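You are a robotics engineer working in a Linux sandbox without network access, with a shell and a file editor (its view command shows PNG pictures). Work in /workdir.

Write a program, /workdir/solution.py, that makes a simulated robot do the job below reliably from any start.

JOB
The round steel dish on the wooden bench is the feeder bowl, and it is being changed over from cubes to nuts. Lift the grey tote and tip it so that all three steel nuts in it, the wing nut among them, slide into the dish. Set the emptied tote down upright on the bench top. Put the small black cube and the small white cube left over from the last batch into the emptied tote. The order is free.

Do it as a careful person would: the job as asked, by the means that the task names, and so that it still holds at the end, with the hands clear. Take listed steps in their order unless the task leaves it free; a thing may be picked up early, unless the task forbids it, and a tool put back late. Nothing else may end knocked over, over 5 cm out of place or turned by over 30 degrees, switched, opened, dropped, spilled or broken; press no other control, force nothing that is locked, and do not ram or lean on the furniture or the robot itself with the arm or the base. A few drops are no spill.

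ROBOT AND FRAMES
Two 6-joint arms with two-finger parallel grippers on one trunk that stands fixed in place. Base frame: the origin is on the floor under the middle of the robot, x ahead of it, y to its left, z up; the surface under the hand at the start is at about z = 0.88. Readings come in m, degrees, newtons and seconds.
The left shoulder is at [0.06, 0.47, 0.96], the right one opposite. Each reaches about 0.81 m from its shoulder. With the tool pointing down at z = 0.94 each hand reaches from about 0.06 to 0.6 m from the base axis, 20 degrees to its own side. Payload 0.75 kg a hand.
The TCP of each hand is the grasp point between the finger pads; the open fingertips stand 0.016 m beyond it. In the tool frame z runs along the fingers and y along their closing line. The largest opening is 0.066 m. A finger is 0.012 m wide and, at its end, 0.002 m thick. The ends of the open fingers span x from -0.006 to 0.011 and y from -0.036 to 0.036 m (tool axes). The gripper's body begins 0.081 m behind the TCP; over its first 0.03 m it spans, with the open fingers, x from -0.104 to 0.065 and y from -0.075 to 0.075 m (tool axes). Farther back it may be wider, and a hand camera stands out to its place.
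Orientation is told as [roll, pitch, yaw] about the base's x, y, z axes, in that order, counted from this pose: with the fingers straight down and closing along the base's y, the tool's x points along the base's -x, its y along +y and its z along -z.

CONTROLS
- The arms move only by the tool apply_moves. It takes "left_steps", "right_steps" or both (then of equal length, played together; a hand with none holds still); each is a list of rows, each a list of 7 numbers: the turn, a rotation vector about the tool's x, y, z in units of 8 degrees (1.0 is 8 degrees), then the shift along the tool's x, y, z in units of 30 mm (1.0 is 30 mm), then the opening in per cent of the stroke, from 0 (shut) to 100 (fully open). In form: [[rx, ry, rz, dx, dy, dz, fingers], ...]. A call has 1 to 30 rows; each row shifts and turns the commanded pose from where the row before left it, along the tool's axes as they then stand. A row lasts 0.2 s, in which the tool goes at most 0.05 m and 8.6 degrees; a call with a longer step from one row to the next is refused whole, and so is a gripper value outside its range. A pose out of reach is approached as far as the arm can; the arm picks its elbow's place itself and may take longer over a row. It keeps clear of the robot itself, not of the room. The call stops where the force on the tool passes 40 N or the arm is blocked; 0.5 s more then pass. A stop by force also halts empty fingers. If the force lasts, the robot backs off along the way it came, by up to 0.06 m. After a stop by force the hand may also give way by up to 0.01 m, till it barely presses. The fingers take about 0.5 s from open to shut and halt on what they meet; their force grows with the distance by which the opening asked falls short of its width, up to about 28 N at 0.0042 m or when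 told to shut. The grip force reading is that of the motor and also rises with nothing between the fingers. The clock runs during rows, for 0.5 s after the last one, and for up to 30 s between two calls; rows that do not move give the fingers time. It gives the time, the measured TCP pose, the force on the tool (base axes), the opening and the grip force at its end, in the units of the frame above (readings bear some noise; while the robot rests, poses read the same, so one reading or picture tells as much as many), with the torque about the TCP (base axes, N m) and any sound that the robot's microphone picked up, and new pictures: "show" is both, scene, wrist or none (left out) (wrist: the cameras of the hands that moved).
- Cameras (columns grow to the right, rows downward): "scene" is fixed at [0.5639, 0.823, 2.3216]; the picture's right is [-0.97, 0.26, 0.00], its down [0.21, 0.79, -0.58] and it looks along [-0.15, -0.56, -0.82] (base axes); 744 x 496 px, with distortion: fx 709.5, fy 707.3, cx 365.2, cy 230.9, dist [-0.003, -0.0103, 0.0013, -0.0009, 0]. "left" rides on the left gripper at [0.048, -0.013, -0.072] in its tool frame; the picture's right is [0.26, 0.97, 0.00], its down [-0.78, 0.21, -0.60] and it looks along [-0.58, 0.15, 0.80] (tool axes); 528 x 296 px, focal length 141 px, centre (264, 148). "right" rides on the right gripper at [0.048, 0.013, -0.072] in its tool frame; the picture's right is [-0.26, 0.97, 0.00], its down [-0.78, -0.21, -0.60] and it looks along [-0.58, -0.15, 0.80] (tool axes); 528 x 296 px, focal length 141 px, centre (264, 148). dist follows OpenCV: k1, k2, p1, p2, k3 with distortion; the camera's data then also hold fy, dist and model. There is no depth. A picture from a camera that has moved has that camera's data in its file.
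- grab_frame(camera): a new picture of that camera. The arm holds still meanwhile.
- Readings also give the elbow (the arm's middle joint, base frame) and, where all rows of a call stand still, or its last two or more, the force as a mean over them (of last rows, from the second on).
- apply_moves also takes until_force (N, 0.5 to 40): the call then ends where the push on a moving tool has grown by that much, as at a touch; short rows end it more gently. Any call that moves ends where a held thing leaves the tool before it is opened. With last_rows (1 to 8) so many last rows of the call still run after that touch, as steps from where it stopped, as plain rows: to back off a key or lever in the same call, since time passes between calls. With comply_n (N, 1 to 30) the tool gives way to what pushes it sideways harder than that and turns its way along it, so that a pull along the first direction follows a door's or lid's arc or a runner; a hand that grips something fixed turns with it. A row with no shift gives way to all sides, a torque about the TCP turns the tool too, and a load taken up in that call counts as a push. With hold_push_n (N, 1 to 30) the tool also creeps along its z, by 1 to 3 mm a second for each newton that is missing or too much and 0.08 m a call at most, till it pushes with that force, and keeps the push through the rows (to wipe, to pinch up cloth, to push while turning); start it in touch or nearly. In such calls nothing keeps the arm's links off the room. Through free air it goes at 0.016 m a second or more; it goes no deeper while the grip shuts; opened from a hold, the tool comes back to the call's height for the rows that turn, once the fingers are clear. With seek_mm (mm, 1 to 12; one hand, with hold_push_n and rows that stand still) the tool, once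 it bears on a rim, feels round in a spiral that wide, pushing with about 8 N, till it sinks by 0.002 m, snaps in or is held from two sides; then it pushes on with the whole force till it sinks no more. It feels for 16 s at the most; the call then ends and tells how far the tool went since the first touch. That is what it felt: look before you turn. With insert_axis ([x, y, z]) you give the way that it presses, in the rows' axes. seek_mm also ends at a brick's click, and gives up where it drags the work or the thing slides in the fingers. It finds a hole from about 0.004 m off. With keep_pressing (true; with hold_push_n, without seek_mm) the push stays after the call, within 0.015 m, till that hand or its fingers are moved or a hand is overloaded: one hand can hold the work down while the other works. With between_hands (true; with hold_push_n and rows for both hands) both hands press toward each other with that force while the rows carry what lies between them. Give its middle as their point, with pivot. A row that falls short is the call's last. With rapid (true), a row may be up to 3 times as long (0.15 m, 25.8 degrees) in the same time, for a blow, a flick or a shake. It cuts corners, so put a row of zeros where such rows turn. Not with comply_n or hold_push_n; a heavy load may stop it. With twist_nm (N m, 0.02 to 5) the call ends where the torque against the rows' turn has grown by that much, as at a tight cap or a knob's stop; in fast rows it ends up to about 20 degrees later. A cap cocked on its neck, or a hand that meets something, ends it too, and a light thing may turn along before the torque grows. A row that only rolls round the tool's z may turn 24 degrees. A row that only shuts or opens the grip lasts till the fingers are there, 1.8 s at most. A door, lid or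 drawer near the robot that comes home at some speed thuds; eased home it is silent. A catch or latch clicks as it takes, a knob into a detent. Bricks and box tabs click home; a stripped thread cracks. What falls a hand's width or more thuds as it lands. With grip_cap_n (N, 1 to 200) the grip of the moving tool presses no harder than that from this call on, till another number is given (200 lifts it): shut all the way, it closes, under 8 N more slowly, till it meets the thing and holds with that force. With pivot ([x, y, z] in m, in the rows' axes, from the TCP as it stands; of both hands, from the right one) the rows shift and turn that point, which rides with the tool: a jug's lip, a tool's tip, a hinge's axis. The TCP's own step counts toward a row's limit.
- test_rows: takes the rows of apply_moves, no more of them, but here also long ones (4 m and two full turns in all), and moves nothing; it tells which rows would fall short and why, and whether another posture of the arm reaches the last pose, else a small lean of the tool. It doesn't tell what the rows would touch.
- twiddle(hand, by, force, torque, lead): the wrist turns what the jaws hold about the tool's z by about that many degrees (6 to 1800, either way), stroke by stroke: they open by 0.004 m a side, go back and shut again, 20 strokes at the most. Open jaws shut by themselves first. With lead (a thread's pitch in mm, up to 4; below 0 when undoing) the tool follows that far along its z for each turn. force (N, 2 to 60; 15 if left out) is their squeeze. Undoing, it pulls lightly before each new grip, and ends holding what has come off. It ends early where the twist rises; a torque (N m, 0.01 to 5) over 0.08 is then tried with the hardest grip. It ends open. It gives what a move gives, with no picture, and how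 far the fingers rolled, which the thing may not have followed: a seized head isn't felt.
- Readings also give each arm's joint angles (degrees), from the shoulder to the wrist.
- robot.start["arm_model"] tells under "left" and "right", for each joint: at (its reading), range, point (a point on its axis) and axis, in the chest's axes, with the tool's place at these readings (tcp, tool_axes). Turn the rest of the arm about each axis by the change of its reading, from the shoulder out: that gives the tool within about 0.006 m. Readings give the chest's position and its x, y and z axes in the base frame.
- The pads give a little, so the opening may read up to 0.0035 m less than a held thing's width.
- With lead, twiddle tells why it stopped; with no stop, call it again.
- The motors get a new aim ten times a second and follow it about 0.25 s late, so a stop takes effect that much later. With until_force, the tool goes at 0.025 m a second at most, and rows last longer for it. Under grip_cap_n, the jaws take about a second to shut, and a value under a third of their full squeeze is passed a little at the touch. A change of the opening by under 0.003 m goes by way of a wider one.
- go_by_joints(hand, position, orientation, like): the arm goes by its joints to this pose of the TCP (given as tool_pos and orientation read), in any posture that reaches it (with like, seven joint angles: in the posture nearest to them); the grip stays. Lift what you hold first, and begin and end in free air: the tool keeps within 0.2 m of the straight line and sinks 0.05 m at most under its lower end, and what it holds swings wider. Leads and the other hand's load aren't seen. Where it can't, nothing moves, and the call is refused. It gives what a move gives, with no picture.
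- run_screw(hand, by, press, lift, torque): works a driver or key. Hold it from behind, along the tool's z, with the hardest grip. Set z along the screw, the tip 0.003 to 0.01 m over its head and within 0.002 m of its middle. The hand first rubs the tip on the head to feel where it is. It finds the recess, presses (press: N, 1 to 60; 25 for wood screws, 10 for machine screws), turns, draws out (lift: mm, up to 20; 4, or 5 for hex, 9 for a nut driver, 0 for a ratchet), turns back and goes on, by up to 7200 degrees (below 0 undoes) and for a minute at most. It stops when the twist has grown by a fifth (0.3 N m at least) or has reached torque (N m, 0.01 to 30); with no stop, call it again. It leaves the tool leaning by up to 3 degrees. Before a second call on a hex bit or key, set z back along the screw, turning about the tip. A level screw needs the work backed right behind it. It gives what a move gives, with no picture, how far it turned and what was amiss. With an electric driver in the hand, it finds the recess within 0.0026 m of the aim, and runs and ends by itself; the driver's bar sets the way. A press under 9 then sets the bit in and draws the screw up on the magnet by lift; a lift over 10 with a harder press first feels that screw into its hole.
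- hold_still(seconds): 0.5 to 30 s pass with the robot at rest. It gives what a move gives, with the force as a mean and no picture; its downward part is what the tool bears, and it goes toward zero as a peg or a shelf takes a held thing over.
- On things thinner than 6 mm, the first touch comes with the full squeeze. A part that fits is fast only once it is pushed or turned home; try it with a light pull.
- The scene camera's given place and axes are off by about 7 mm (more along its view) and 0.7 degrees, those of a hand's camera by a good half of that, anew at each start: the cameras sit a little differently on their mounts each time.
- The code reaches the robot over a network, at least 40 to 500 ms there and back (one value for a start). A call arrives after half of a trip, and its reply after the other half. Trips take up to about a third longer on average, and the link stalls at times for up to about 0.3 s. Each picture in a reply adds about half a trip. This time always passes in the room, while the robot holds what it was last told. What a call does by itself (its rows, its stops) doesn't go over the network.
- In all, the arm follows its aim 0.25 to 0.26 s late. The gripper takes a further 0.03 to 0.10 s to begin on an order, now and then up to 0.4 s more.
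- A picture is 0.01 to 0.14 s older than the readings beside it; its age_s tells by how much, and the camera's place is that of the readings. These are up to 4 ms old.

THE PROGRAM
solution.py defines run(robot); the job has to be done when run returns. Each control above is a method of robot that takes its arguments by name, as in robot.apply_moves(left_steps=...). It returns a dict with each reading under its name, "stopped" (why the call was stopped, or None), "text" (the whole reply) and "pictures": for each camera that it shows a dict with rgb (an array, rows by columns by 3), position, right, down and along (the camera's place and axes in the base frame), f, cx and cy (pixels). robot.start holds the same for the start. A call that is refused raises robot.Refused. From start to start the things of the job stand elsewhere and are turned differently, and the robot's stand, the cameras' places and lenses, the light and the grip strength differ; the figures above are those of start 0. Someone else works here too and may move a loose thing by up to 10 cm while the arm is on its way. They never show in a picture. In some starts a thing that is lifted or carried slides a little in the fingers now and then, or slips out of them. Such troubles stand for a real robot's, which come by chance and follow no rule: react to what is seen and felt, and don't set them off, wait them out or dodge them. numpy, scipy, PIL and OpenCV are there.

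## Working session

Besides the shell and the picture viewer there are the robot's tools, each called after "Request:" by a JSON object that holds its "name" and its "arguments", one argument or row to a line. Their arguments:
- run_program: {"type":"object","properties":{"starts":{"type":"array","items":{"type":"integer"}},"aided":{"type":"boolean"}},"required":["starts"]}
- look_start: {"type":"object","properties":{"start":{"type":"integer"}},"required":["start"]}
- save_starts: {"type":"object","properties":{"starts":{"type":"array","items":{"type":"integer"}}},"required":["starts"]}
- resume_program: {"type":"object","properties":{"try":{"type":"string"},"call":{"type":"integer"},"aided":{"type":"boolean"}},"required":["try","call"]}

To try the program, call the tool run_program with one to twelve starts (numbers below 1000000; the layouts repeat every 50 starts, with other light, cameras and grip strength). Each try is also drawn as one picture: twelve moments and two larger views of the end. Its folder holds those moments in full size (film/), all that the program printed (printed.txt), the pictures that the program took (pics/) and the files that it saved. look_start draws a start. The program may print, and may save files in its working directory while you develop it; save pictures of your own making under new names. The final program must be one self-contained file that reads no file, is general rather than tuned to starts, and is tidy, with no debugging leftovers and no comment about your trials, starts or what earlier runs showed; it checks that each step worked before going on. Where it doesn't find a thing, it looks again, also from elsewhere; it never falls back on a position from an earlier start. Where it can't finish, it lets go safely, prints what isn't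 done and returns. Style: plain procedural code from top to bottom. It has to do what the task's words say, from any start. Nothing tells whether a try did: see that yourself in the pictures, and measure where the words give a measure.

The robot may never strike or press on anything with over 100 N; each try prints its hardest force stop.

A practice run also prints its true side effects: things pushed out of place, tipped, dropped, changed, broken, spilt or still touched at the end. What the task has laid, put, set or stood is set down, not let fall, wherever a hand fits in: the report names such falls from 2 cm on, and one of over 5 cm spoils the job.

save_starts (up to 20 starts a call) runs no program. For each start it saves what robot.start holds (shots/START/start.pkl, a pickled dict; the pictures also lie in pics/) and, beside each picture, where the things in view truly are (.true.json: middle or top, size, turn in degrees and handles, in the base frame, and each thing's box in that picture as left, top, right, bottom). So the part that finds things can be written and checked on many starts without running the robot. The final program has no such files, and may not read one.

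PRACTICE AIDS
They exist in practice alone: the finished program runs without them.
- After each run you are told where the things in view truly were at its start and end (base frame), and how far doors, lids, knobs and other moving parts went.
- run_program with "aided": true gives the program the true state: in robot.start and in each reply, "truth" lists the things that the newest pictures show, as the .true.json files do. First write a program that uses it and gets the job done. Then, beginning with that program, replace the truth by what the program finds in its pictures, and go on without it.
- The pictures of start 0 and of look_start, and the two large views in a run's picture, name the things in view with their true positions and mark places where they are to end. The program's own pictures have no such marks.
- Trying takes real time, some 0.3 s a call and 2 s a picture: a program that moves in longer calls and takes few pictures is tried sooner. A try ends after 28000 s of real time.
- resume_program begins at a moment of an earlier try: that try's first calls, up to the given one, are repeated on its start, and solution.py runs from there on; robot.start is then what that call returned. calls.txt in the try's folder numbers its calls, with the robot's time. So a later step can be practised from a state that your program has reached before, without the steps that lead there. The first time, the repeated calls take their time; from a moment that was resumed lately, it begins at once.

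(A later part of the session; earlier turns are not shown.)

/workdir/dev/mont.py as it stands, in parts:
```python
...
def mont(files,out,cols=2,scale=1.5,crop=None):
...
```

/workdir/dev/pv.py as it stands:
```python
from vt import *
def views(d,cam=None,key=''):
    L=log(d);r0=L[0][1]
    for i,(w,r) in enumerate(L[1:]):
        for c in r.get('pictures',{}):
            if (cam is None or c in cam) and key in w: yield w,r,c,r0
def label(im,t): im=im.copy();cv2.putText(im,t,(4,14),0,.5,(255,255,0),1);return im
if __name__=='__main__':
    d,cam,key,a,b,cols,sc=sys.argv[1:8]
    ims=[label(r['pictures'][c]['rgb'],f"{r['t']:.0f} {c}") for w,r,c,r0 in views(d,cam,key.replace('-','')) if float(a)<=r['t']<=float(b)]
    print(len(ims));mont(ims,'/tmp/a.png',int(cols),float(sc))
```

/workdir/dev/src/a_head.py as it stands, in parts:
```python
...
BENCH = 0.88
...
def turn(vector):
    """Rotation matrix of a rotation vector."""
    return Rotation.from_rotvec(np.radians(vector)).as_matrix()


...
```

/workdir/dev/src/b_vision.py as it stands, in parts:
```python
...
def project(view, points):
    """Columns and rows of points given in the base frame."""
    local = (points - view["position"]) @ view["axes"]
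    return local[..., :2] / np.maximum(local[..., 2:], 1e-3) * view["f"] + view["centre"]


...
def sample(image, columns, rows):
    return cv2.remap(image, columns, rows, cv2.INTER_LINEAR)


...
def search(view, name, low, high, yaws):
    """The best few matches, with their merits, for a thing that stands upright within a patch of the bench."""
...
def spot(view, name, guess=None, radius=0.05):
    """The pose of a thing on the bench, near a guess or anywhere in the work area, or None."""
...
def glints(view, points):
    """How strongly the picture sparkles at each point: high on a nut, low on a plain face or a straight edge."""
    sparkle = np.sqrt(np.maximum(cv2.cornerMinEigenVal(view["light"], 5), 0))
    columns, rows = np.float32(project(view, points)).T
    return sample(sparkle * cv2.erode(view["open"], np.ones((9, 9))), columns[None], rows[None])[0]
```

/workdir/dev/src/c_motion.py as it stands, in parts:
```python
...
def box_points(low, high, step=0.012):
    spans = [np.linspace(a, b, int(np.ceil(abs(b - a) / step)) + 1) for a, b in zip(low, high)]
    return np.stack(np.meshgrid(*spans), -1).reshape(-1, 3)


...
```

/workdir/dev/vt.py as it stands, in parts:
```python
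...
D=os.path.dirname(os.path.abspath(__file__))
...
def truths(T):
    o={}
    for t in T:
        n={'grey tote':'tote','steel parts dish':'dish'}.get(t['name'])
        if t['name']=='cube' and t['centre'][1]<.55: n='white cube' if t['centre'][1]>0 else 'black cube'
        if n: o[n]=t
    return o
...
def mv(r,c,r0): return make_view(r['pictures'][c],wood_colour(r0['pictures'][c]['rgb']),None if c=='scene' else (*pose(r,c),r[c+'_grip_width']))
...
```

Request:
{"name": "run_program", "arguments": {
  "starts": [0,2,10,16,20],
  "aided": true
}}

```text
start 0: the program ran to its end; ended at 93 s after 59 calls; force stops 0; side effects: none; picture: runs/011_start0/film.png
truly, at the start (base frame, m): grey tote middle [0.42, 0.0, 0.94], turned -90.0 degrees; steel parts dish middle [0.489, -0.269, 0.901], turned 57.0 degrees; nut middle [0.42, 0.0, 0.888], turned -90.0 degrees; wing nut middle [0.45, -0.025, 0.894], turned -90.0 degrees; nut middle [0.42, -0.05, 0.888], turned -90.0 degrees; side bench top top [0.538, -0.12, 0.88], turned -90.0 degrees; cube middle [0.241, -0.209, 0.892], turned -69.0 degrees; cube middle [0.48, 0.2, 0.892], turned -118.0 degrees; pen middle [0.318, 0.744, 0.961], turned -93.0 degrees; pen middle [0.318, 0.786, 0.961], turned -88.0 degrees; cube middle [0.226, 0.746, 0.897], turned -89.0 degrees; spray bottle trigger middle [0.682, 0.352, 1.105], turned to -0.0 degrees (shut 0.0, open 20.0); worn pen middle [0.318, 0.828, 0.961], turned -96.0 degrees; lid middle [0.7, -0.32, 1.09], turned -90.0 degrees; microfibre cloth middle [0.433, -0.463, 0.883], its own corners [[0.286, -0.33, 0.883], [0.297, -0.59, 0.883], [0.563, -0.586, 0.883], [0.552, -0.327, 0.886]], 100% lying open; cube middle [0.226, 0.788, 0.897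], turned -91.0 degrees
truly, at the end (base frame, m): grey tote middle [0.423, -0.001, 0.94], turned -89.0 degrees; steel parts dish middle [0.489, -0.269, 0.901], turned 57.0 degrees; nut middle [0.497, 0.124, 0.888], turned -104.0 degrees; wing nut middle [0.498, 0.104, 0.894], turned -117.0 degrees; side bench top top [0.538, -0.12, 0.88], turned -90.0 degrees; cube middle [0.241, -0.209, 0.892], turned -69.0 degrees; cube middle [0.48, 0.2, 0.892], turned -118.0 degrees
truly, parts that move: spray bottle trigger turns from 0 (shut) to 20 (open) degrees: -0 at the start, -0 to -0 on the way, -0 at the end; second socket switch turns from -7 (shut) to 7 (open) degrees: 7 at the start, 7 to 7 on the way, 7 at the end; socket switch turns from -7 (shut) to 7 (open) degrees: -7 at the start, -7 to -7 on the way, -7 at the end

start 2: the program ran to its end; ended at 95 s after 59 calls; force stops 0; side effects: none; picture: runs/011_start2/film.png
truly, at the start (base frame, m): grey tote middle [0.42, 0.0, 0.94], turned -90.0 degrees; steel parts dish middle [0.521, -0.295, 0.902], turned 135.0 degrees; nut middle [0.42, 0.0, 0.888], turned -90.0 degrees; wing nut middle [0.45, -0.025, 0.894], turned -90.0 degrees; nut middle [0.42, -0.05, 0.888], turned -90.0 degrees; side bench top top [0.538, -0.12, 0.88], turned -90.0 degrees; cube middle [0.246, -0.187, 0.892], turned -174.0 degrees; cube middle [0.429, 0.191, 0.892], turned 105.0 degrees; pen middle [0.318, 0.744, 0.961], turned -93.0 degrees; pen middle [0.318, 0.786, 0.961], turned -88.0 degrees; cube middle [0.226, 0.746, 0.897], turned -89.0 degrees; spray bottle trigger middle [0.682, 0.352, 1.105], turned to -0.0 degrees (shut 0.0, open 20.0); worn pen middle [0.318, 0.828, 0.961], turned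 -96.0 degrees; lid middle [0.7, -0.32, 1.09], turned -90.0 degrees; microfibre cloth middle [0.433, -0.463, 0.883], its own corners [[0.286, -0.33, 0.883], [0.297, -0.59, 0.883], [0.563, -0.586, 0.883], [0.551, -0.331, 0.884]], 100% lying open; cube middle [0.226, 0.788, 0.897], turned -91.0 degrees
truly, at the end (base frame, m): grey tote middle [0.423, -0.004, 0.94], turned -90.0 degrees; steel parts dish middle [0.521, -0.295, 0.902], turned 135.0 degrees; nut middle [0.494, 0.122, 0.888], turned -113.0 degrees; wing nut middle [0.501, 0.11, 0.901], turned -111.0 degrees; nut middle [0.498, 0.097, 0.888], turned 156.0 degrees; side bench top top [0.538, -0.12, 0.88], turned -90.0 degrees; cube middle [0.246, -0.187, 0.892], turned -174.0 degrees; cube middle [0.429, 0.191, 0.892], turned 105.0 degrees
truly, parts that move: spray bottle trigger turns from 0 (shut) to 20 (open) degrees: -0 at the start, -0 to -0 on the way, -0 at the end; second socket switch turns from -7 (shut) to 7 (open) degrees: 7 at the start, 7 to 7 on the way, 7 at the end; desk lamp switch slides from 0 (shut) to 2 (open) mm: -0 at the start, -0 to -0 on the way, -0 at the end

start 10: the program ran to its end; ended at 106 s after 59 calls; force stops 0; side effects: none; picture: runs/011_start10/film.png
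truly, at the start (base frame, m): grey tote middle [0.42, -0.05, 0.94], turned -90.0 degrees; steel parts dish middle [0.537, -0.341, 0.902], turned -63.0 degrees; nut middle [0.42, -0.05, 0.888], turned -90.0 degrees; wing nut middle [0.45, -0.075, 0.894], turned -90.0 degrees; nut middle [0.42, -0.1, 0.888], turned -90.0 degrees; side bench top top [0.538, -0.17, 0.88], turned -90.0 degrees; cube middle [0.349, -0.343, 0.892], turned -60.0 degrees; cube middle [0.412, 0.216, 0.892], turned 54.0 degrees; pen middle [0.318, 0.694, 0.961], turned -93.0 degrees; pen middle [0.318, 0.736, 0.961], turned -88.0 degrees; cube middle [0.226, 0.696, 0.897], turned -89.0 degrees; worn pen middle [0.318, 0.778, 0.961], turned -96.0 degrees; cube middle [0.226, 0.738, 0.897], turned -91.0 degrees; pen rack middle [0.318, 0.778, 0.914], turned -90.0 degrees; pen middle [0.318, 0.82, 0.961], turned -86.0 degrees; cube pallet middle [0.205, 0.738, 0.886], turned -90.0 degrees
truly, at the end (base frame, m): grey tote middle [0.389, -0.019, 0.94], turned -90.0 degrees; steel parts dish middle [0.537, -0.341, 0.902], turned -63.0 degrees; wing nut middle [0.463, 0.091, 0.895], turned -141.0 degrees; nut middle [0.466, 0.072, 0.888], turned 30.0 degrees; side bench top top [0.538, -0.17, 0.88], turned -90.0 degrees; cube middle [0.349, -0.343, 0.892], turned -60.0 degrees; cube middle [0.412, 0.216, 0.892], turned 54.0 degrees
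truly, parts that move: desk lamp switch slides from 0 (shut) to 2 (open) mm: -0 at the start, -0 to -0 on the way, -0 at the end

start 16: the program ran to its end; ended at 79 s after 60 calls; force stops 0; side effects: none; picture: runs/011_start16/film.png
truly, at the start (base frame, m): grey tote middle [0.42, 0.0, 0.94], turned -90.0 degrees; steel parts dish middle [0.49, -0.27, 0.901], turned 22.0 degrees; nut middle [0.42, 0.0, 0.888], turned -90.0 degrees; wing nut middle [0.45, -0.025, 0.894], turned -90.0 degrees; nut middle [0.42, -0.05, 0.888], turned -90.0 degrees; side bench top top [0.538, -0.12, 0.88], turned -90.0 degrees; cube middle [0.278, -0.179, 0.892], turned -46.0 degrees; cube middle [0.446, 0.211, 0.892], turned -170.0 degrees; pen middle [0.318, 0.744, 0.961], turned -93.0 degrees; pen middle [0.318, 0.786, 0.961], turned -88.0 degrees; cube middle [0.226, 0.746, 0.897], turned -89.0 degrees; spray bottle trigger middle [0.682, 0.352, 1.105], turned to -0.0 degrees (shut 0.0, open 20.0); worn pen middle [0.318, 0.828, 0.961], turned -96.0 degrees; lid middle [0.7, -0.32, 1.09], turned -90.0 degrees; microfibre cloth middle [0.433, -0.463, 0.883], its own corners [[0.286, -0.33, 0.883], [0.297, -0.59, 0.883], [0.563, -0.586, 0.883], [0.552, -0.327, 0.886]], 100% lying open; cube middle [0.226, 0.788, 0.897], turned -91.0 degrees
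truly, at the end (base frame, m): grey tote middle [0.428, 0.007, 0.94], turned -88.0 degrees; steel parts dish middle [0.49, -0.27, 0.901], turned 22.0 degrees; nut middle [0.496, 0.136, 0.888], turned -50.0 degrees; wing nut middle [0.504, 0.118, 0.895], turned -88.0 degrees; nut middle [0.502, 0.099, 0.888], turned -88.0 degrees; side bench top top [0.538, -0.12, 0.88], turned -90.0 degrees; cube middle [0.278, -0.179, 0.892], turned -46.0 degrees; cube middle [0.446, 0.211, 0.892], turned -170.0 degrees
truly, parts that move: spray bottle trigger turns from 0 (shut) to 20 (open) degrees: -0 at the start, -0 to -0 on the way, -0 at the end

start 20: the program ran to its end; ended at 86 s after 61 calls; force stops 0; side effects: none; picture: runs/011_start20/film.png
truly, at the start (base frame, m): grey tote middle [0.47, 0.0, 0.94], turned -90.0 degrees; steel parts dish middle [0.563, -0.288, 0.901], turned 53.0 degrees; nut middle [0.47, 0.0, 0.888], turned -90.0 degrees; wing nut middle [0.5, -0.025, 0.894], turned -90.0 degrees; nut middle [0.47, -0.05, 0.888], turned -90.0 degrees; cube middle [0.295, -0.182, 0.892], turned -39.0 degrees; cube middle [0.383, 0.203, 0.892], turned 32.0 degrees; pen middle [0.368, 0.744, 0.961], turned -93.0 degrees; pen middle [0.368, 0.786, 0.961], turned -88.0 degrees; cube middle [0.276, 0.746, 0.897], turned -89.0 degrees; worn pen middle [0.368, 0.828, 0.961], turned -96.0 degrees; cube middle [0.276, 0.788, 0.897], turned -91.0 degrees; wand switch middle [0.168, 0.773, 0.903], slid to 0.0 (shut 0.0, open 0.008); loop wand middle [0.168, 0.807, 0.89], turned 90.0 degrees; cube pallet middle [0.255, 0.788, 0.886], turned -90.0 degrees; microfibre cloth middle [0.483, -0.463, 0.883], its own corners [[0.336, -0.33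, 0.883], [0.347, -0.59, 0.883], [0.613, -0.586, 0.883], [0.602, -0.327, 0.885]], 100% lying open
truly, at the end (base frame, m): grey tote middle [0.435, 0.009, 0.94], turned -90.0 degrees; steel parts dish middle [0.563, -0.288, 0.901], turned 53.0 degrees; wing nut middle [0.514, 0.119, 0.896], turned -90.0 degrees; nut middle [0.51, 0.1, 0.888], turned -19.0 degrees; cube middle [0.295, -0.182, 0.892], turned -39.0 degrees; cube middle [0.383, 0.203, 0.892], turned 32.0 degrees
truly, parts that move: wand switch slides from 0 (shut) to 8 (open) mm: 0 at the start, 0 to 0 on the way, 0 at the end; left side bench drawer slides from 0 (shut) to 385 (open) mm: 0 at the start, 0 to 0 on the way, 0 at the end; right side bench drawer slides from 0 (shut) to 385 (open) mm: 0 at the start, 0 to 0 on the way, 0 at the end
```

```bash
cd /workdir/dev; grep -h "glints\|shift\|!!" ../runs/011*/out.txt | paste - - -; cat > t15.py <<'E'
from pv import *
ims=[];D=[]
for d in [x.split('/')[-1] for x in sorted(glob.glob('../runs/01[01]*'))]:
    for w,r,c,r0 in views(d,'right'):
        if w=='':
            v=mv(r,c,r0);g=np.r_[truths(r0['truth'])['dish']['centre'][:2],BENCH];(p,F),m=search(v,'dish',g-.04,g+.04,[0])[0]
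            xs=np.linspace(-.08,.08,240);P=np.stack([*np.meshgrid(xs,xs),np.full((240,240),.02)],-1);uv=np.float32(project(v,p+P@F.T))
            D.append(label(cv2.remap(v['rgb'],uv[...,0],uv[...,1],cv2.INTER_CUBIC),f'{d} {m:.2f}'))
        if w!='look_into_tote': continue
        v=mv(r,c,r0);t=truths(r['truth'])['tote'];g=(np.r_[t['centre'][:2],BENCH],turn((t['yaw']+90)*Z))
        p,F=spot(v,'tote',g);fl=box_points([-0.08, -0.13, 0.009], [0.08, 0.13, 0.009], 0.003);G=glints(v,p+fl@F.T)
        im=v['rgb'].copy();cv2.circle(im,tuple(int(x) for x in project(v,p+F@fl[G.argmax()])),10,(255,0,0))
        ims.append(label(im[:200,140:380],f'{d} {G.max():.3f}'))
mont(ims+D,'/tmp/a.png',7,1.1)
E
python3 t15.py
```

```text
    glints 0.464316	    shift [-0.005 -0.003  0.   ]	    glints 0.14078352
    glints 0.5630713	    shift [ 0.    -0.014  0.   ]	    glints 0.28628698
    glints 0.6668469	    shift [-0.004 -0.02   0.   ]	    glints 0.33772975
    glints 0.7655571	    shift [-0.016 -0.001  0.   ]	    glints 0.24001507
    glints 0.6734046	    shift [ 0.   -0.02  0.  ]	    glints 0.22166926
```

View /tmp/a.png

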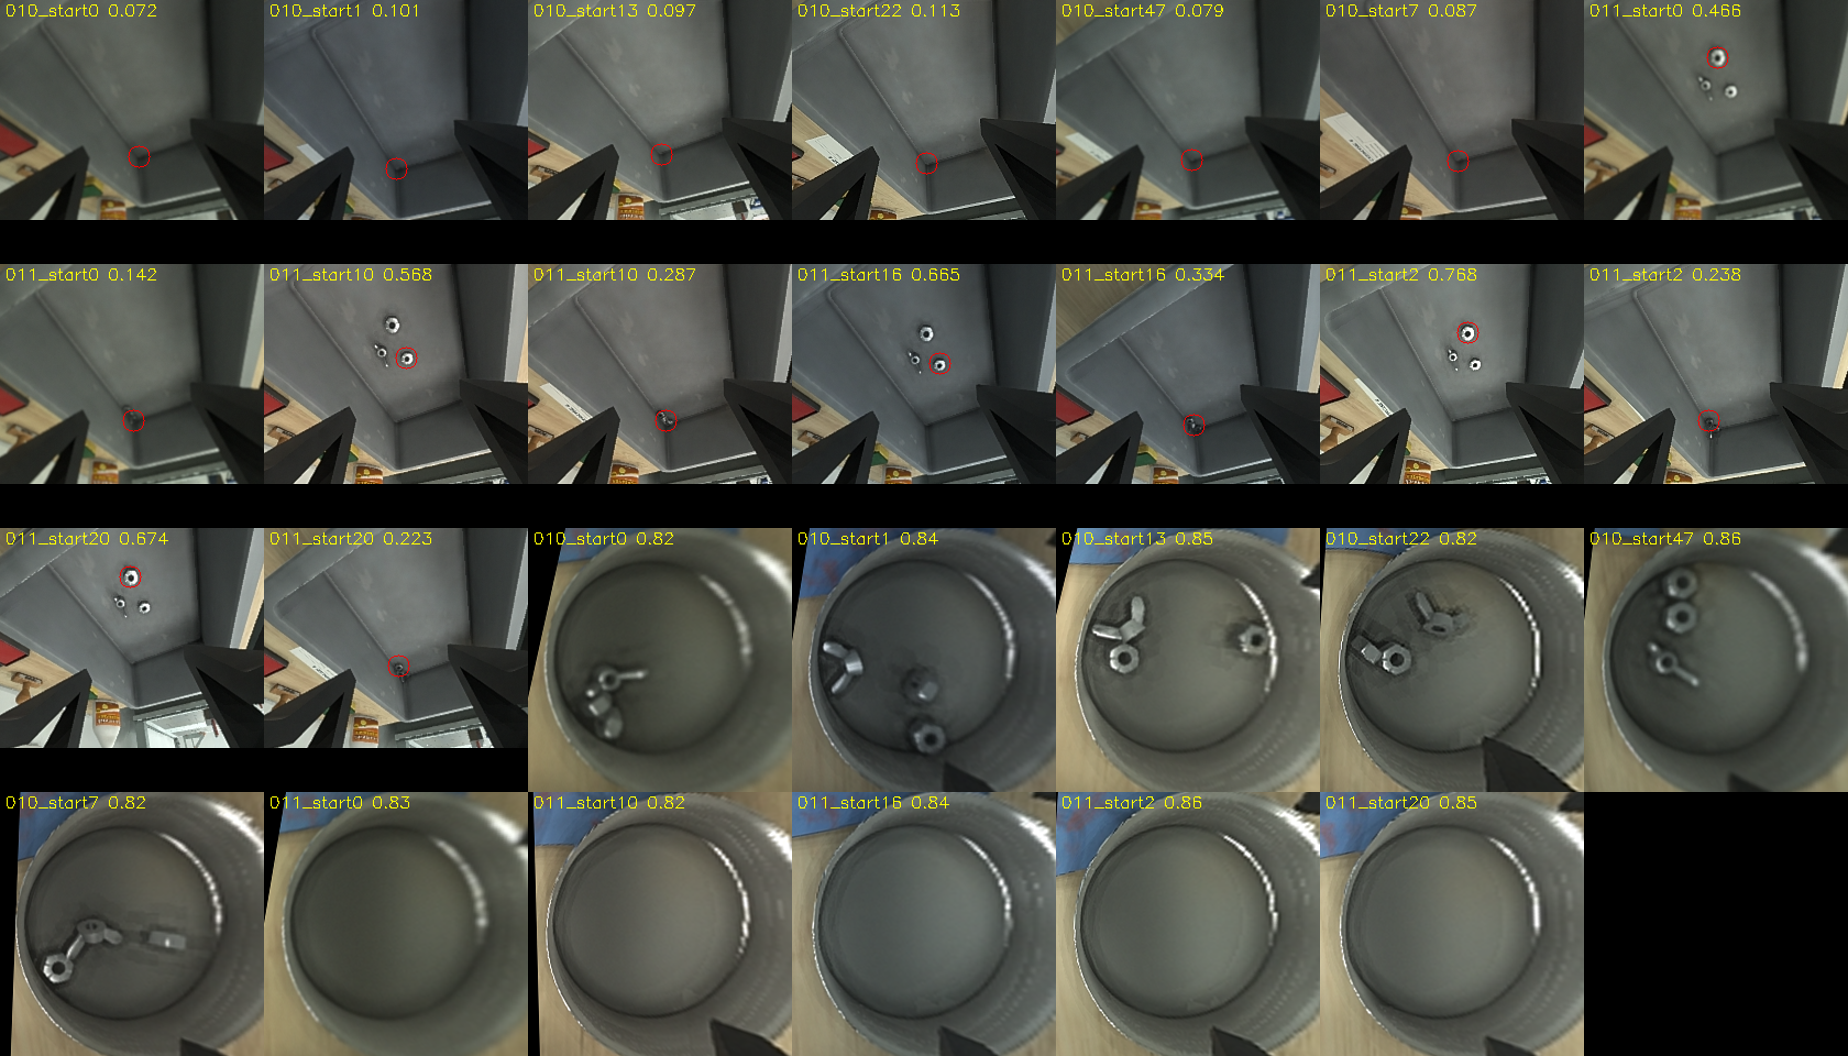

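```bash
cd /workdir/dev; cat > t16.py <<'E'
from pv import *
def lines(L,n,op):
    ks=[np.uint8(k) for k in(np.ones((1,n)),np.ones((n,1)),np.eye(n),np.eye(n)[::-1])]
    return np.min([cv2.morphologyEx(L,op,k) for k in ks],0)
D=[]
for d in [x.split('/')[-1] for x in sorted(glob.glob('../runs/01[01]*'))]:
    for w,r,c,r0 in views(d,'right'):
        if w=='':
            v=mv(r,c,r0);g=np.r_[truths(r0['truth'])['dish']['centre'][:2],BENCH];(p,F),m=search(v,'dish',g-.04,g+.04,[0])[0]
            xs=np.arange(-70,71)/1000;x,y=np.meshgrid(xs,xs);P=np.stack([x,y,x*0+.02],-1);uv=np.float32(project(v,p+P@F.T))
            L=cv2.GaussianBlur(sample(v['light'],uv[...,0],uv[...,1]),(0,0),1);gy,gx=np.gradient(L);rr=np.hypot(x,y)
            t=cv2.GaussianBlur(np.minimum(abs(gx*y-gy*x)/(rr+1e-6),.06)*(rr<.057),(0,0),3)
            M=np.uint8(t>.022);n,lab,st,_=cv2.connectedComponentsWithStats(M)
            print(d,'dish',M.sum(),st[1:,4]);im=cv2.remap(v['rgb'],uv[...,0],uv[...,1],cv2.INTER_CUBIC);im[M-cv2.erode(M,None)>0]=255,0,0;D.append(im)
        if w!='look_into_tote': continue
        v=mv(r,c,r0);t=truths(r['truth'])['tote'];g=(np.r_[t['centre'][:2],BENCH],turn((t['yaw']+90)*Z))
        p,F=spot(v,'tote',g);fl=box_points([-0.08, -0.13, 0.009], [0.08, 0.13, 0.009], 0.003)
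        u,vv=np.float32(project(v,p+fl@F.T)).T;L=v['light'];op=cv2.erode(v['open'],np.ones((9,9)))
        R=L-cv2.medianBlur(np.uint8(np.clip(L*80+200,0,255)),9)/np.float32(80)+2.5
        Ms=[np.sqrt(np.maximum(cv2.cornerMinEigenVal(L,5),0)),lines(L,7,cv2.MORPH_TOPHAT),lines(L,11,cv2.MORPH_BLACKHAT),cv2.GaussianBlur(abs(R),(0,0),2),np.sqrt(np.maximum(cv2.cornerMinEigenVal(R,7),0))]
        print(d,np.array([sample(m*op,u[None],vv[None]).max() for m in Ms]))
mont(D,'/tmp/a.png',6,2)
E
python3 t16.py
```

```text
010_start0 [0.072 0.04  0.182 0.153 0.055]
010_start0 dish 1600 [  44    3   74 1479]
010_start1 [0.101 0.042 0.148 0.133 0.084]
010_start1 dish 2107 [ 658   89 1326   34]
010_start13 [0.097 0.05  0.288 0.138 0.065]
010_start13 dish 2094 [  12 1254  798   30]
010_start22 [0.113 0.076 0.251 0.14  0.099]
010_start22 dish 1917 [830 968  28  91]
010_start47 [0.079 0.066 0.248 0.119 0.064]
010_start47 dish 1894 [1782  112]
010_start7 [0.087 0.069 0.184 0.153 0.069]
010_start7 dish 2008 [  23    2   39 1314  115  515]
011_start0 [0.466 0.39  0.836 0.426 0.431]
011_start0 [0.142 0.133 0.259 0.123 0.107]
011_start0 dish 141 [ 40 101]
011_start10 [0.568 0.578 1.082 0.646 0.619]
011_start10 [0.287 0.52  0.487 0.25  0.28 ]
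011_start10 dish 69 [69]
011_start16 [0.665 0.594 1.196 0.672 0.69 ]
011_start16 [0.334 0.649 0.457 0.31  0.315]
011_start16 dish 14 [1 8 5]
011_start2 [0.768 0.552 1.444 0.747 0.798]
011_start2 [0.238 0.275 0.445 0.17  0.202]
011_start2 dish 62 [62]
011_start20 [0.674 0.547 1.287 0.656 0.672]
011_start20 [0.223 0.249 0.403 0.153 0.183]
011_start20 dish 79 [18 61]
```

View /tmp/a.png

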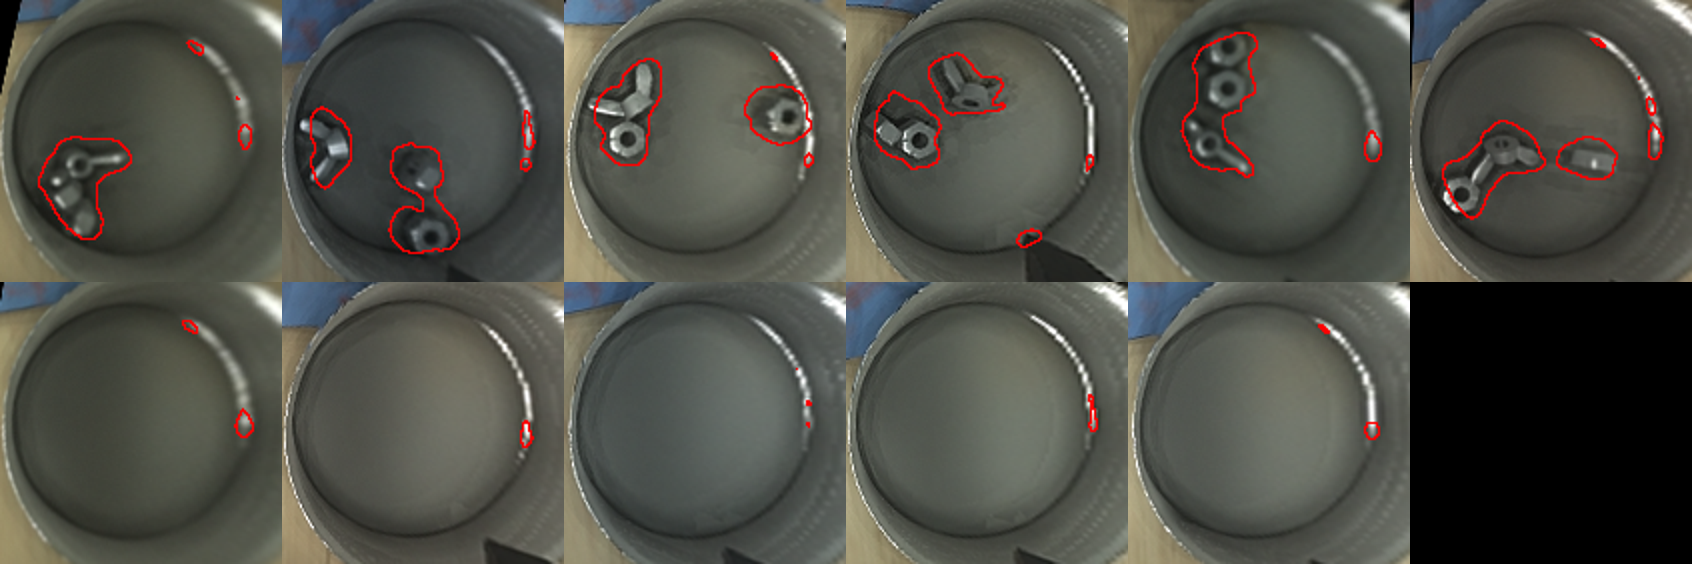

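```bash
cd /workdir && cat dev/build.sh && wc -l dev/src/* && cat dev/src/a_head.py dev/src/b_vision.py
```

```text
#!/bin/sh
cd /workdir/dev/src; if [ "$1" = final ]; then cat a_head.py b_vision.py c_motion.py d_job.py; else cat a_head.py b_vision.py c_motion.py d_job.py z_debug.py; fi > /workdir/solution.py
   79 dev/src/a_head.py
  237 dev/src/b_vision.py
  271 dev/src/c_motion.py
  361 dev/src/d_job.py
   50 dev/src/z_debug.py
  998 total
"""Tip the nuts from the tote into the dish, set the tote down and put both cubes in it.

Things are found by fitting their outlines to the pictures. The right hand
carries the tote by its near wall and pours over one corner, while the left
hand's camera watches that corner and the dish. A pose is a pair of a place
and a frame (a rotation matrix); angles are in degrees.
"""
import itertools

import cv2
import numpy as np
from scipy.spatial.transform import Rotation

X, Y, Z = np.eye(3)
DOWN = np.diag([-1.0, 1.0, -1.0])
BENCH = 0.88
WORK_AREA = np.array([0.2, -0.5]), np.array([0.72, 0.46])
CUBES = ("black cube", "white cube")

# The things, each measured from the middle of its foot.
TOTE_HALF, TOTE_HEIGHT, TOTE_FLOOR, TOTE_FLANGE = np.array([0.1, 0.15]), 0.12, 0.004, 0.013
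TOTE_GRIP = np.array([-0.09, 0.0, 0.08])
TOTE_LIP = np.array([0.087, 0.137, 0.12])
DISH_RADIUS, DISH_HEIGHT = 0.074, 0.039
CUBE_HALF = 0.0121

# The robot.
SIDE = {"left": 1, "right": -1}
UPPER_ARM, FOREARM, HAND = np.array([0.06, 0, 0.3]), 0.3, 0.2
JOINTS_LOW = np.array([-170, -60, 30, -170, 10, -170])
JOINTS_HIGH = np.array([170, 67, 168, 170, 123, 170])
FAST, EASY, SLOW = 1.0, 0.55, 0.3
TRAVEL_HEIGHT = BENCH + 0.19
GOOD_WIDTH = {"tote": (0.002, 0.0105), "black cube": (0.017, 0.037), "white cube": (0.017, 0.037)}

STATE = {}
THINGS = {}


class Setback(Exception):
    """A step did not work out and has to be made safe and begun again."""


# ---------------------------------------------------------------- geometry

def turn(vector):
    """Rotation matrix of a rotation vector."""
    return Rotation.from_rotvec(np.radians(vector)).as_matrix()


def turn_vector(frame):
    return np.degrees(Rotation.from_matrix(frame).as_rotvec())


def heading(vector):
    return np.degrees(np.arctan2(vector[1], vector[0]))


def length(vector):
    return np.linalg.norm(vector, axis=-1)


def ramp(value, zero, one):
    return np.clip((value - zero) / (one - zero), 0, 1)


def pointing(yaw, lean):
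    """The frame of a hand that leans from straight down toward a compass direction."""
    return turn(yaw * Z) @ turn(-lean * Y) @ DOWN


def tipped(direction, tilt, skew):
    """The frame of the tote tipped toward a compass direction, skewed so that one corner is lowest."""
    return turn(direction * Z) @ turn(tilt * Y) @ turn(-skew * Z)


def righting(frame):
    """The small turn that would stand a frame upright."""
    return turn(np.degrees(np.cross(frame[:, 2], Z)))


# ---------------------------------------------------------------- shapes
# A shape is a table of edge points: place, direction, the normals of the two
# faces that meet there, and the weight where both faces show. The origin of
# a thing is the middle of its foot.

def edge_point(place, first, second, crease):
    along = np.cross(first, second)
    return np.r_[place, along / length(along), first, second, crease]


def ring(half_x, half_y, radius, z, step, arc_points):
    """Places and outward normals along a level rectangle with round corners."""
    points = []
    for quarter in range(4):
        frame = turn(90 * quarter * Z)
        out, side = (half_y, half_x) if quarter % 2 else (half_x, half_y)
        count = int(round(2 * (side - radius) / step))
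        for i in range(count):
            points.append((frame @ [out, (side - radius) * ((2 * i + 1) / count - 1), z], frame @ X))
        for i in range(arc_points):
            normal = turn(90 * (i + 0.5) / arc_points * Z) @ X
            points.append((frame @ ([out - radius, side - radius, z] + radius * normal), frame @ normal))
    return points


def tote_shape():
    rows = [edge_point(p, Z, n, 0.2) for p, n in ring(0.0995, 0.1495, 0.022, 0.1175, 0.024, 2)]
    rows += [edge_point(p, n, n - 0.2 * Z, 0.7) for p, n in ring(0.0995, 0.1495, 0.022, 0.1093, 0.024, 2)]
    rows += [np.r_[p, np.cross(Z, n), Z, Z, 0.6] for p, n in ring(0.087, 0.137, 0.01, 0.1175, 0.024, 0)]
    rows += [edge_point(p, n - 0.11 * Z, -Z, 0.4) for p, n in ring(0.0893, 0.1395, 0.0145, 0.002, 0.024, 0)]
    rows += [edge_point(p, turn(-15 * Z) @ n - 0.01 / (0.11 - z) * Z, turn(15 * Z) @ n - 0.01 / (0.11 - z) * Z, 0)
             for z in (0.015, 0.04, 0.065) for p, n in ring(0.0895, 0.14, 0.0145, z, 1, 3)]
    rows += [edge_point(p, -n, Z, 0.5) for p, n in ring(0.085, 0.135, 0.01, TOTE_FLOOR, 0.024, 0)]
    return np.float32(rows)


def dish_shape():
    return np.float32([edge_point(p, Z, 0.01 * n - Z, 1)
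                       for p, n in ring(DISH_RADIUS, DISH_RADIUS, DISH_RADIUS, DISH_HEIGHT, 1, 12)])


def cube_shape():
    faces = [X, Y, Z, -X, -Y, -Z]
    return np.float32([edge_point(CUBE_HALF * (Z + a + b + along * np.cross(a, b)), a, b, 0.3)
                       for i, a in enumerate(faces) for b in faces[:i] if a @ b == 0
                       for along in (-0.7, -0.35, 0, 0.35, 0.7)])


SHAPE = {"tote": tote_shape(), "dish": dish_shape(), "black cube": cube_shape(), "white cube": cube_shape()}
ENOUGH_IN_SIGHT = {"tote": 0.4, "dish": 0.6, "black cube": 0.75, "white cube": 0.75}
LEAST_MERIT = {"tote": 0.38, "dish": 0.42, "black cube": 0.5, "white cube": 0.5}


# ---------------------------------------------------------------- pictures

def project(view, points):
    """Columns and rows of points given in the base frame."""
    local = (points - view["position"]) @ view["axes"]
    return local[..., :2] / np.maximum(local[..., 2:], 1e-3) * view["f"] + view["centre"]


def colour_planes(rgb):
    """Log brightness, red against blue, and green against both."""
    red, green, blue = np.log(cv2.GaussianBlur(np.float32(rgb), (0, 0), 0.7) + 6).transpose(2, 0, 1)
    return np.dstack([(red + green + blue) / 3, red - blue, green - (red + blue) / 2])


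def wood_colour(rgb):
    """The bench's colour in this camera: the large patch that is warmer than the room."""
    pixels = colour_planes(rgb).reshape(-1, 3)
    pixels = pixels[pixels[:, 0] > np.percentile(pixels[:, 0], 40)]
    warmth = pixels[:, 1] - np.percentile(pixels[:, 1], 30)
    return np.median(pixels[(warmth > 0.2) & (warmth < 0.5)], axis=0)


def past_fingers(view, place, frame, opening):
    """1 where a hand's camera sees past its own fingers and a cube between them."""
    sections = ((0.016, (-0.008, 0.013), (-0.002, 0.006)), (-0.035, (-0.025, 0.018), (0.001, 0.042)),
                (-0.065, (-0.04, 0.015), (0.003, 0.055)))
    mask = np.ones(view["size"], np.float32)
    for side in (-1, 1):
        corners = np.array([[x, side * (opening / 2 + y), z] for z, xs, ys in sections for x in xs for y in ys])
        cv2.fillConvexPoly(mask, cv2.convexHull(np.int32(project(view, place + corners @ frame.T))), 0)
    if 0.017 < opening < 0.034:
        corners = np.array(list(itertools.product((-0.015, 0.019), (-0.014, 0.014), (-0.008, 0.024))))
        cv2.fillConvexPoly(mask, cv2.convexHull(np.int32(project(view, place + corners @ frame.T))), 0)
    return mask


def edge_distances(rgb, wooden):
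    """Distance to the nearest edge for each of 16 edge directions, stacked one below the other."""
    rgb = np.float32(rgb)
    level = cv2.GaussianBlur(rgb.mean(axis=2), (0, 0), 5) + 25
    planes = cv2.GaussianBlur(rgb, (0, 0), 0.9) @ np.float32([[0.33, 0.8], [0.33, 0], [0.33, -0.8]])
    slopes = (cv2.Sobel(planes, cv2.CV_32F, 1, 0) + 1j * cv2.Sobel(planes, cv2.CV_32F, 0, 1)) / 8
    grain = cv2.erode(np.float32(wooden), np.ones((5, 5)))
    slope = np.sqrt((slopes ** 2).sum(axis=2)) / level * (1 - 0.6 * grain)
    edges = cv2.Canny(np.int16(4000 * slope.real), np.int16(4000 * slope.imag), 60, 120, L2gradient=True) > 0
    facing = np.angle(slope) / np.pi * 16
    alike = [edges & (abs((facing - k + 8) % 16 - 8) < 1.7) for k in range(16)]
    return np.vstack([np.minimum(cv2.distanceTransform(np.uint8(~mask), cv2.DIST_L2, 5), 999) for mask in alike])


def make_view(picture, wood, fingers=None):
    """Prepare a picture for fitting: where each thing's colour is, and where the edges are."""
    rgb, f, cx, cy = (picture[key] for key in ("rgb", "f", "cx", "cy"))
    if "dist" in picture:
        lens, ideal = (np.array([[f, 0, cx], [0, fy, cy], [0, 0, 1]]) for fy in (picture["fy"], f))
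        rgb = cv2.undistort(rgb, lens, np.array(picture["dist"], float), None, ideal)
    view = {"position": np.array(picture["position"]), "f": float(f), "centre": (float(cx), float(cy)),
            "axes": np.column_stack([picture[key] for key in ("right", "down", "along")]),
            "size": rgb.shape[:2], "sway": 3 if fingers else 1}
    view["open"] = past_fingers(view, *fingers) if fingers else np.ones(view["size"], np.float32)
    planes = colour_planes(rgb) - wood
    light, cool, green = planes[..., 0], planes[..., 1] / -0.33, planes[..., 2]
    wooden = (abs(cool) < 0.25) & (abs(green) < 0.05) & (light > -0.7)
    if wooden.mean() > 0.01:
        light = light - float(np.percentile(light[wooden], 65))
    plain = ramp(cool, 2.0, 1.6) * ramp(abs(green), 0.2, 0.12)
    grey = plain * ramp(cool + 0.6 * np.maximum(0, -0.3 - light), 0.2, 0.5)
    view["light"] = light
    view["tote"] = grey * ramp(light, -1.7, -1.3) * ramp(light, 0.5, 0.25)
    view["dish"] = grey * ramp(light, -1.4, -1.0)
    sheen = 0.7 * grey * ramp(light, -0.1, -0.35)
    view["black cube"] = np.maximum(plain * ramp(cool, -0.5, 0) * ramp(light, -0.5, -0.85), sheen * bool(fingers))
    view["white cube"] = grey * ramp(light, -0.55, -0.3)
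    view["edges"] = edge_distances(rgb, wooden)
    return view


# ---------------------------------------------------------------- fitting

def sample(image, columns, rows):
    return cv2.remap(image, columns, rows, cv2.INTER_LINEAR)


def agreement(view, name, places, frames, blur):
    """For each pose: how well the thing's outline fits the picture, and how much of it is in sight."""
    shape = SHAPE[name]
    to_camera = np.float32(view["axes"].T @ frames)
    eye = np.float32(np.einsum("nji,nj->ni", frames, view["position"] - places))
    x, y, z = (to_camera @ shape[:, :3].T - to_camera @ eye[..., None]).transpose(1, 0, 2)
    dx, dy, dz = (to_camera @ shape[:, 3:6].T).transpose(1, 0, 2)
    scale = view["f"] / np.maximum(z, 1e-3)
    u, v = x * scale + view["centre"][0], y * scale + view["centre"][1]
    across_u, across_v = dy * z - y * dz, x * dz - dx * z
    first, second = (np.float32(eye @ n.T > (n * shape[:, :3]).sum(axis=1)) for n in (shape[:, 6:9], shape[:, 9:12]))
    in_sight = sample(view["open"], u, v)
    weight = abs(first - second) + first * second * shape[:, 12]
    if name == "tote":
        inner = (abs(shape[:, :2]) < TOTE_LIP[:2]).all(axis=1)
        share = (TOTE_HEIGHT / np.maximum(eye[:, 2], TOTE_HEIGHT))[:, None, None]
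        at_rim = (1 - share) * shape[inner, :2] + share * eye[:, None, :2]
        weight[:, inner] *= (abs(at_rim) < TOTE_LIP[:2]).all(axis=2)
    shown, outline = weight * in_sight, abs(first - second) * in_sight

    facing = np.round(np.arctan2(across_v, across_u) * (16 / np.pi)) % 16
    on_edge = 1 / (1 + (sample(view["edges"], u, v + facing * view["size"][0]) / blur) ** 2)
    edge_fit = (shown * on_edge).sum(axis=1) / (shown.sum(axis=1) + 1)

    step = (second - first) * (1 + blur) / (np.hypot(across_u, across_v) + 1e-9)
    within, beyond = (u - step * across_u, v - step * across_v), (u + step * across_u, v + step * across_v)
    inside, outside = sample(view[name], *within), sample(view[name], *beyond)
    if name in CUBES:
        lighter = sample(view["light"], *within) - sample(view["light"], *beyond)
        outside *= ramp(lighter if name == "white cube" else -lighter, 0.35, 0.05)
    colour_fit = (outline * inside * (1 - 0.6 * outside)).sum(axis=1) / (outline.sum(axis=1) + 1)
    return edge_fit * (0.25 + 0.75 * colour_fit), shown.sum(axis=1) / (weight.sum(axis=1) + 1e-6)


def refine(view, name, pose, pivot, spread, tries):
    """Evolve the pose that fits best near a guess; gives the pose and its merit, from 0 to 1.

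    The seven unknowns are a shift, a spin about the thing's own axis and a
    turn about the pivot; spread holds the likely size of each.
    """
    dice = np.random.default_rng(0)
    genes = dice.normal(size=(tries, 7)) * dice.uniform(0.3, 1.3, (tries, 1))
    widest = np.clip(0.6 * spread[0] * view["f"] / length(pose[0] - view["position"]), 2, 8)
    for blur in np.r_[np.geomspace(widest, 1.2, 22), [1.2] * 6]:
        change = genes * spread
        swing = turn(change[:, 4:])
        places = pivot + np.einsum("nij,nj->ni", swing, pose[0] + change[:, :3] - pivot)
        frames = swing @ pose[1] @ turn(np.outer(change[:, 3], Z))
        fit, in_sight = agreement(view, name, places, frames, float(blur))
        merit = fit * ramp(in_sight, 0, ENOUGH_IN_SIGHT[name])
        order = np.argsort(0.004 * (genes ** 2).sum(axis=1) - merit * in_sight ** 0.25)[:50]
        a, b, c = genes[dice.choice(order, (3, 250))]
        genes = np.vstack([genes[order], a + 0.6 * (b - c) + dice.normal(size=a.shape) * 0.01 * blur])
    return (places[order[0]], frames[order[0]]), merit[order[0]]


def search(view, name, low, high, yaws):
    """The best few matches, with their merits, for a thing that stands upright within a patch of the bench."""
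    step = {"tote": 0.018, "dish": 0.008}.get(name, 0.005)
    columns, rows = np.meshgrid(np.arange(low[0], high[0], step), np.arange(low[1], high[1], step))
    grid = np.column_stack([columns.ravel(), rows.ravel(), np.full(rows.size, BENCH)])
    blur = float(np.clip(0.5 * step * view["f"] / np.median(length(grid - view["position"])), 1.5, 7))
    scores = np.zeros((len(yaws), len(grid)))
    for i, yaw in enumerate(yaws):
        fit, in_sight = agreement(view, name, grid, np.tile(turn(yaw * Z), (len(grid), 1, 1)), blur)
        scores[i] = fit * ramp(in_sight, 0, ENOUGH_IN_SIGHT[name])
    spread = [step, step, 0.004 * view["sway"], 6 if name == "tote" else 20, view["sway"], view["sway"], 0]
    matches = []
    while len(matches) < 3 and (not matches or scores.max() > 0.1):
        i, j = np.unravel_index(scores.argmax(), scores.shape)
        scores[:, length(grid - grid[j]) < 0.03] = 0
        matches.append(refine(view, name, (grid[j], turn(yaws[i] * Z)), grid[j], spread, 600))
    return sorted(matches, key=lambda match: -match[1])


def spot(view, name, guess=None, radius=0.05):
    """The pose of a thing on the bench, near a guess or anywhere in the work area, or None."""
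    low, high = (guess[0] - radius, guess[0] + radius) if guess else WORK_AREA
    near_yaw = heading(guess[1][:, 0]) if guess else 0
    if name == "tote":
        yaws = near_yaw + np.array([-6, 0, 6]) if guess else np.arange(-90, 90, 10)
    else:
        yaws = [0] if name == "dish" else [0, 22, 45, 67]
    period = 180 if name == "tote" else 90
    for (place, frame), merit in search(view, name, low, high, yaws):
        frame = frame @ turn(period * np.round((near_yaw - heading(frame[:, 0])) / period) * Z)
        if guess:
            aligned = name != "tote" or length(turn_vector(frame @ guess[1].T)) < 13
            merit = 1.1 * merit * aligned * (length((place - guess[0])[:2]) < 1.2 * radius)
        if merit > LEAST_MERIT[name]:
            return place, frame
    return None


def glints(view, points):
    """How strongly the picture sparkles at each point: high on a nut, low on a plain face or a straight edge."""
    sparkle = np.sqrt(np.maximum(cv2.cornerMinEigenVal(view["light"], 5), 0))
    columns, rows = np.float32(project(view, points)).T
    return sample(sparkle * cv2.erode(view["open"], np.ones((9, 9))), columns[None], rows[None])[0]
```

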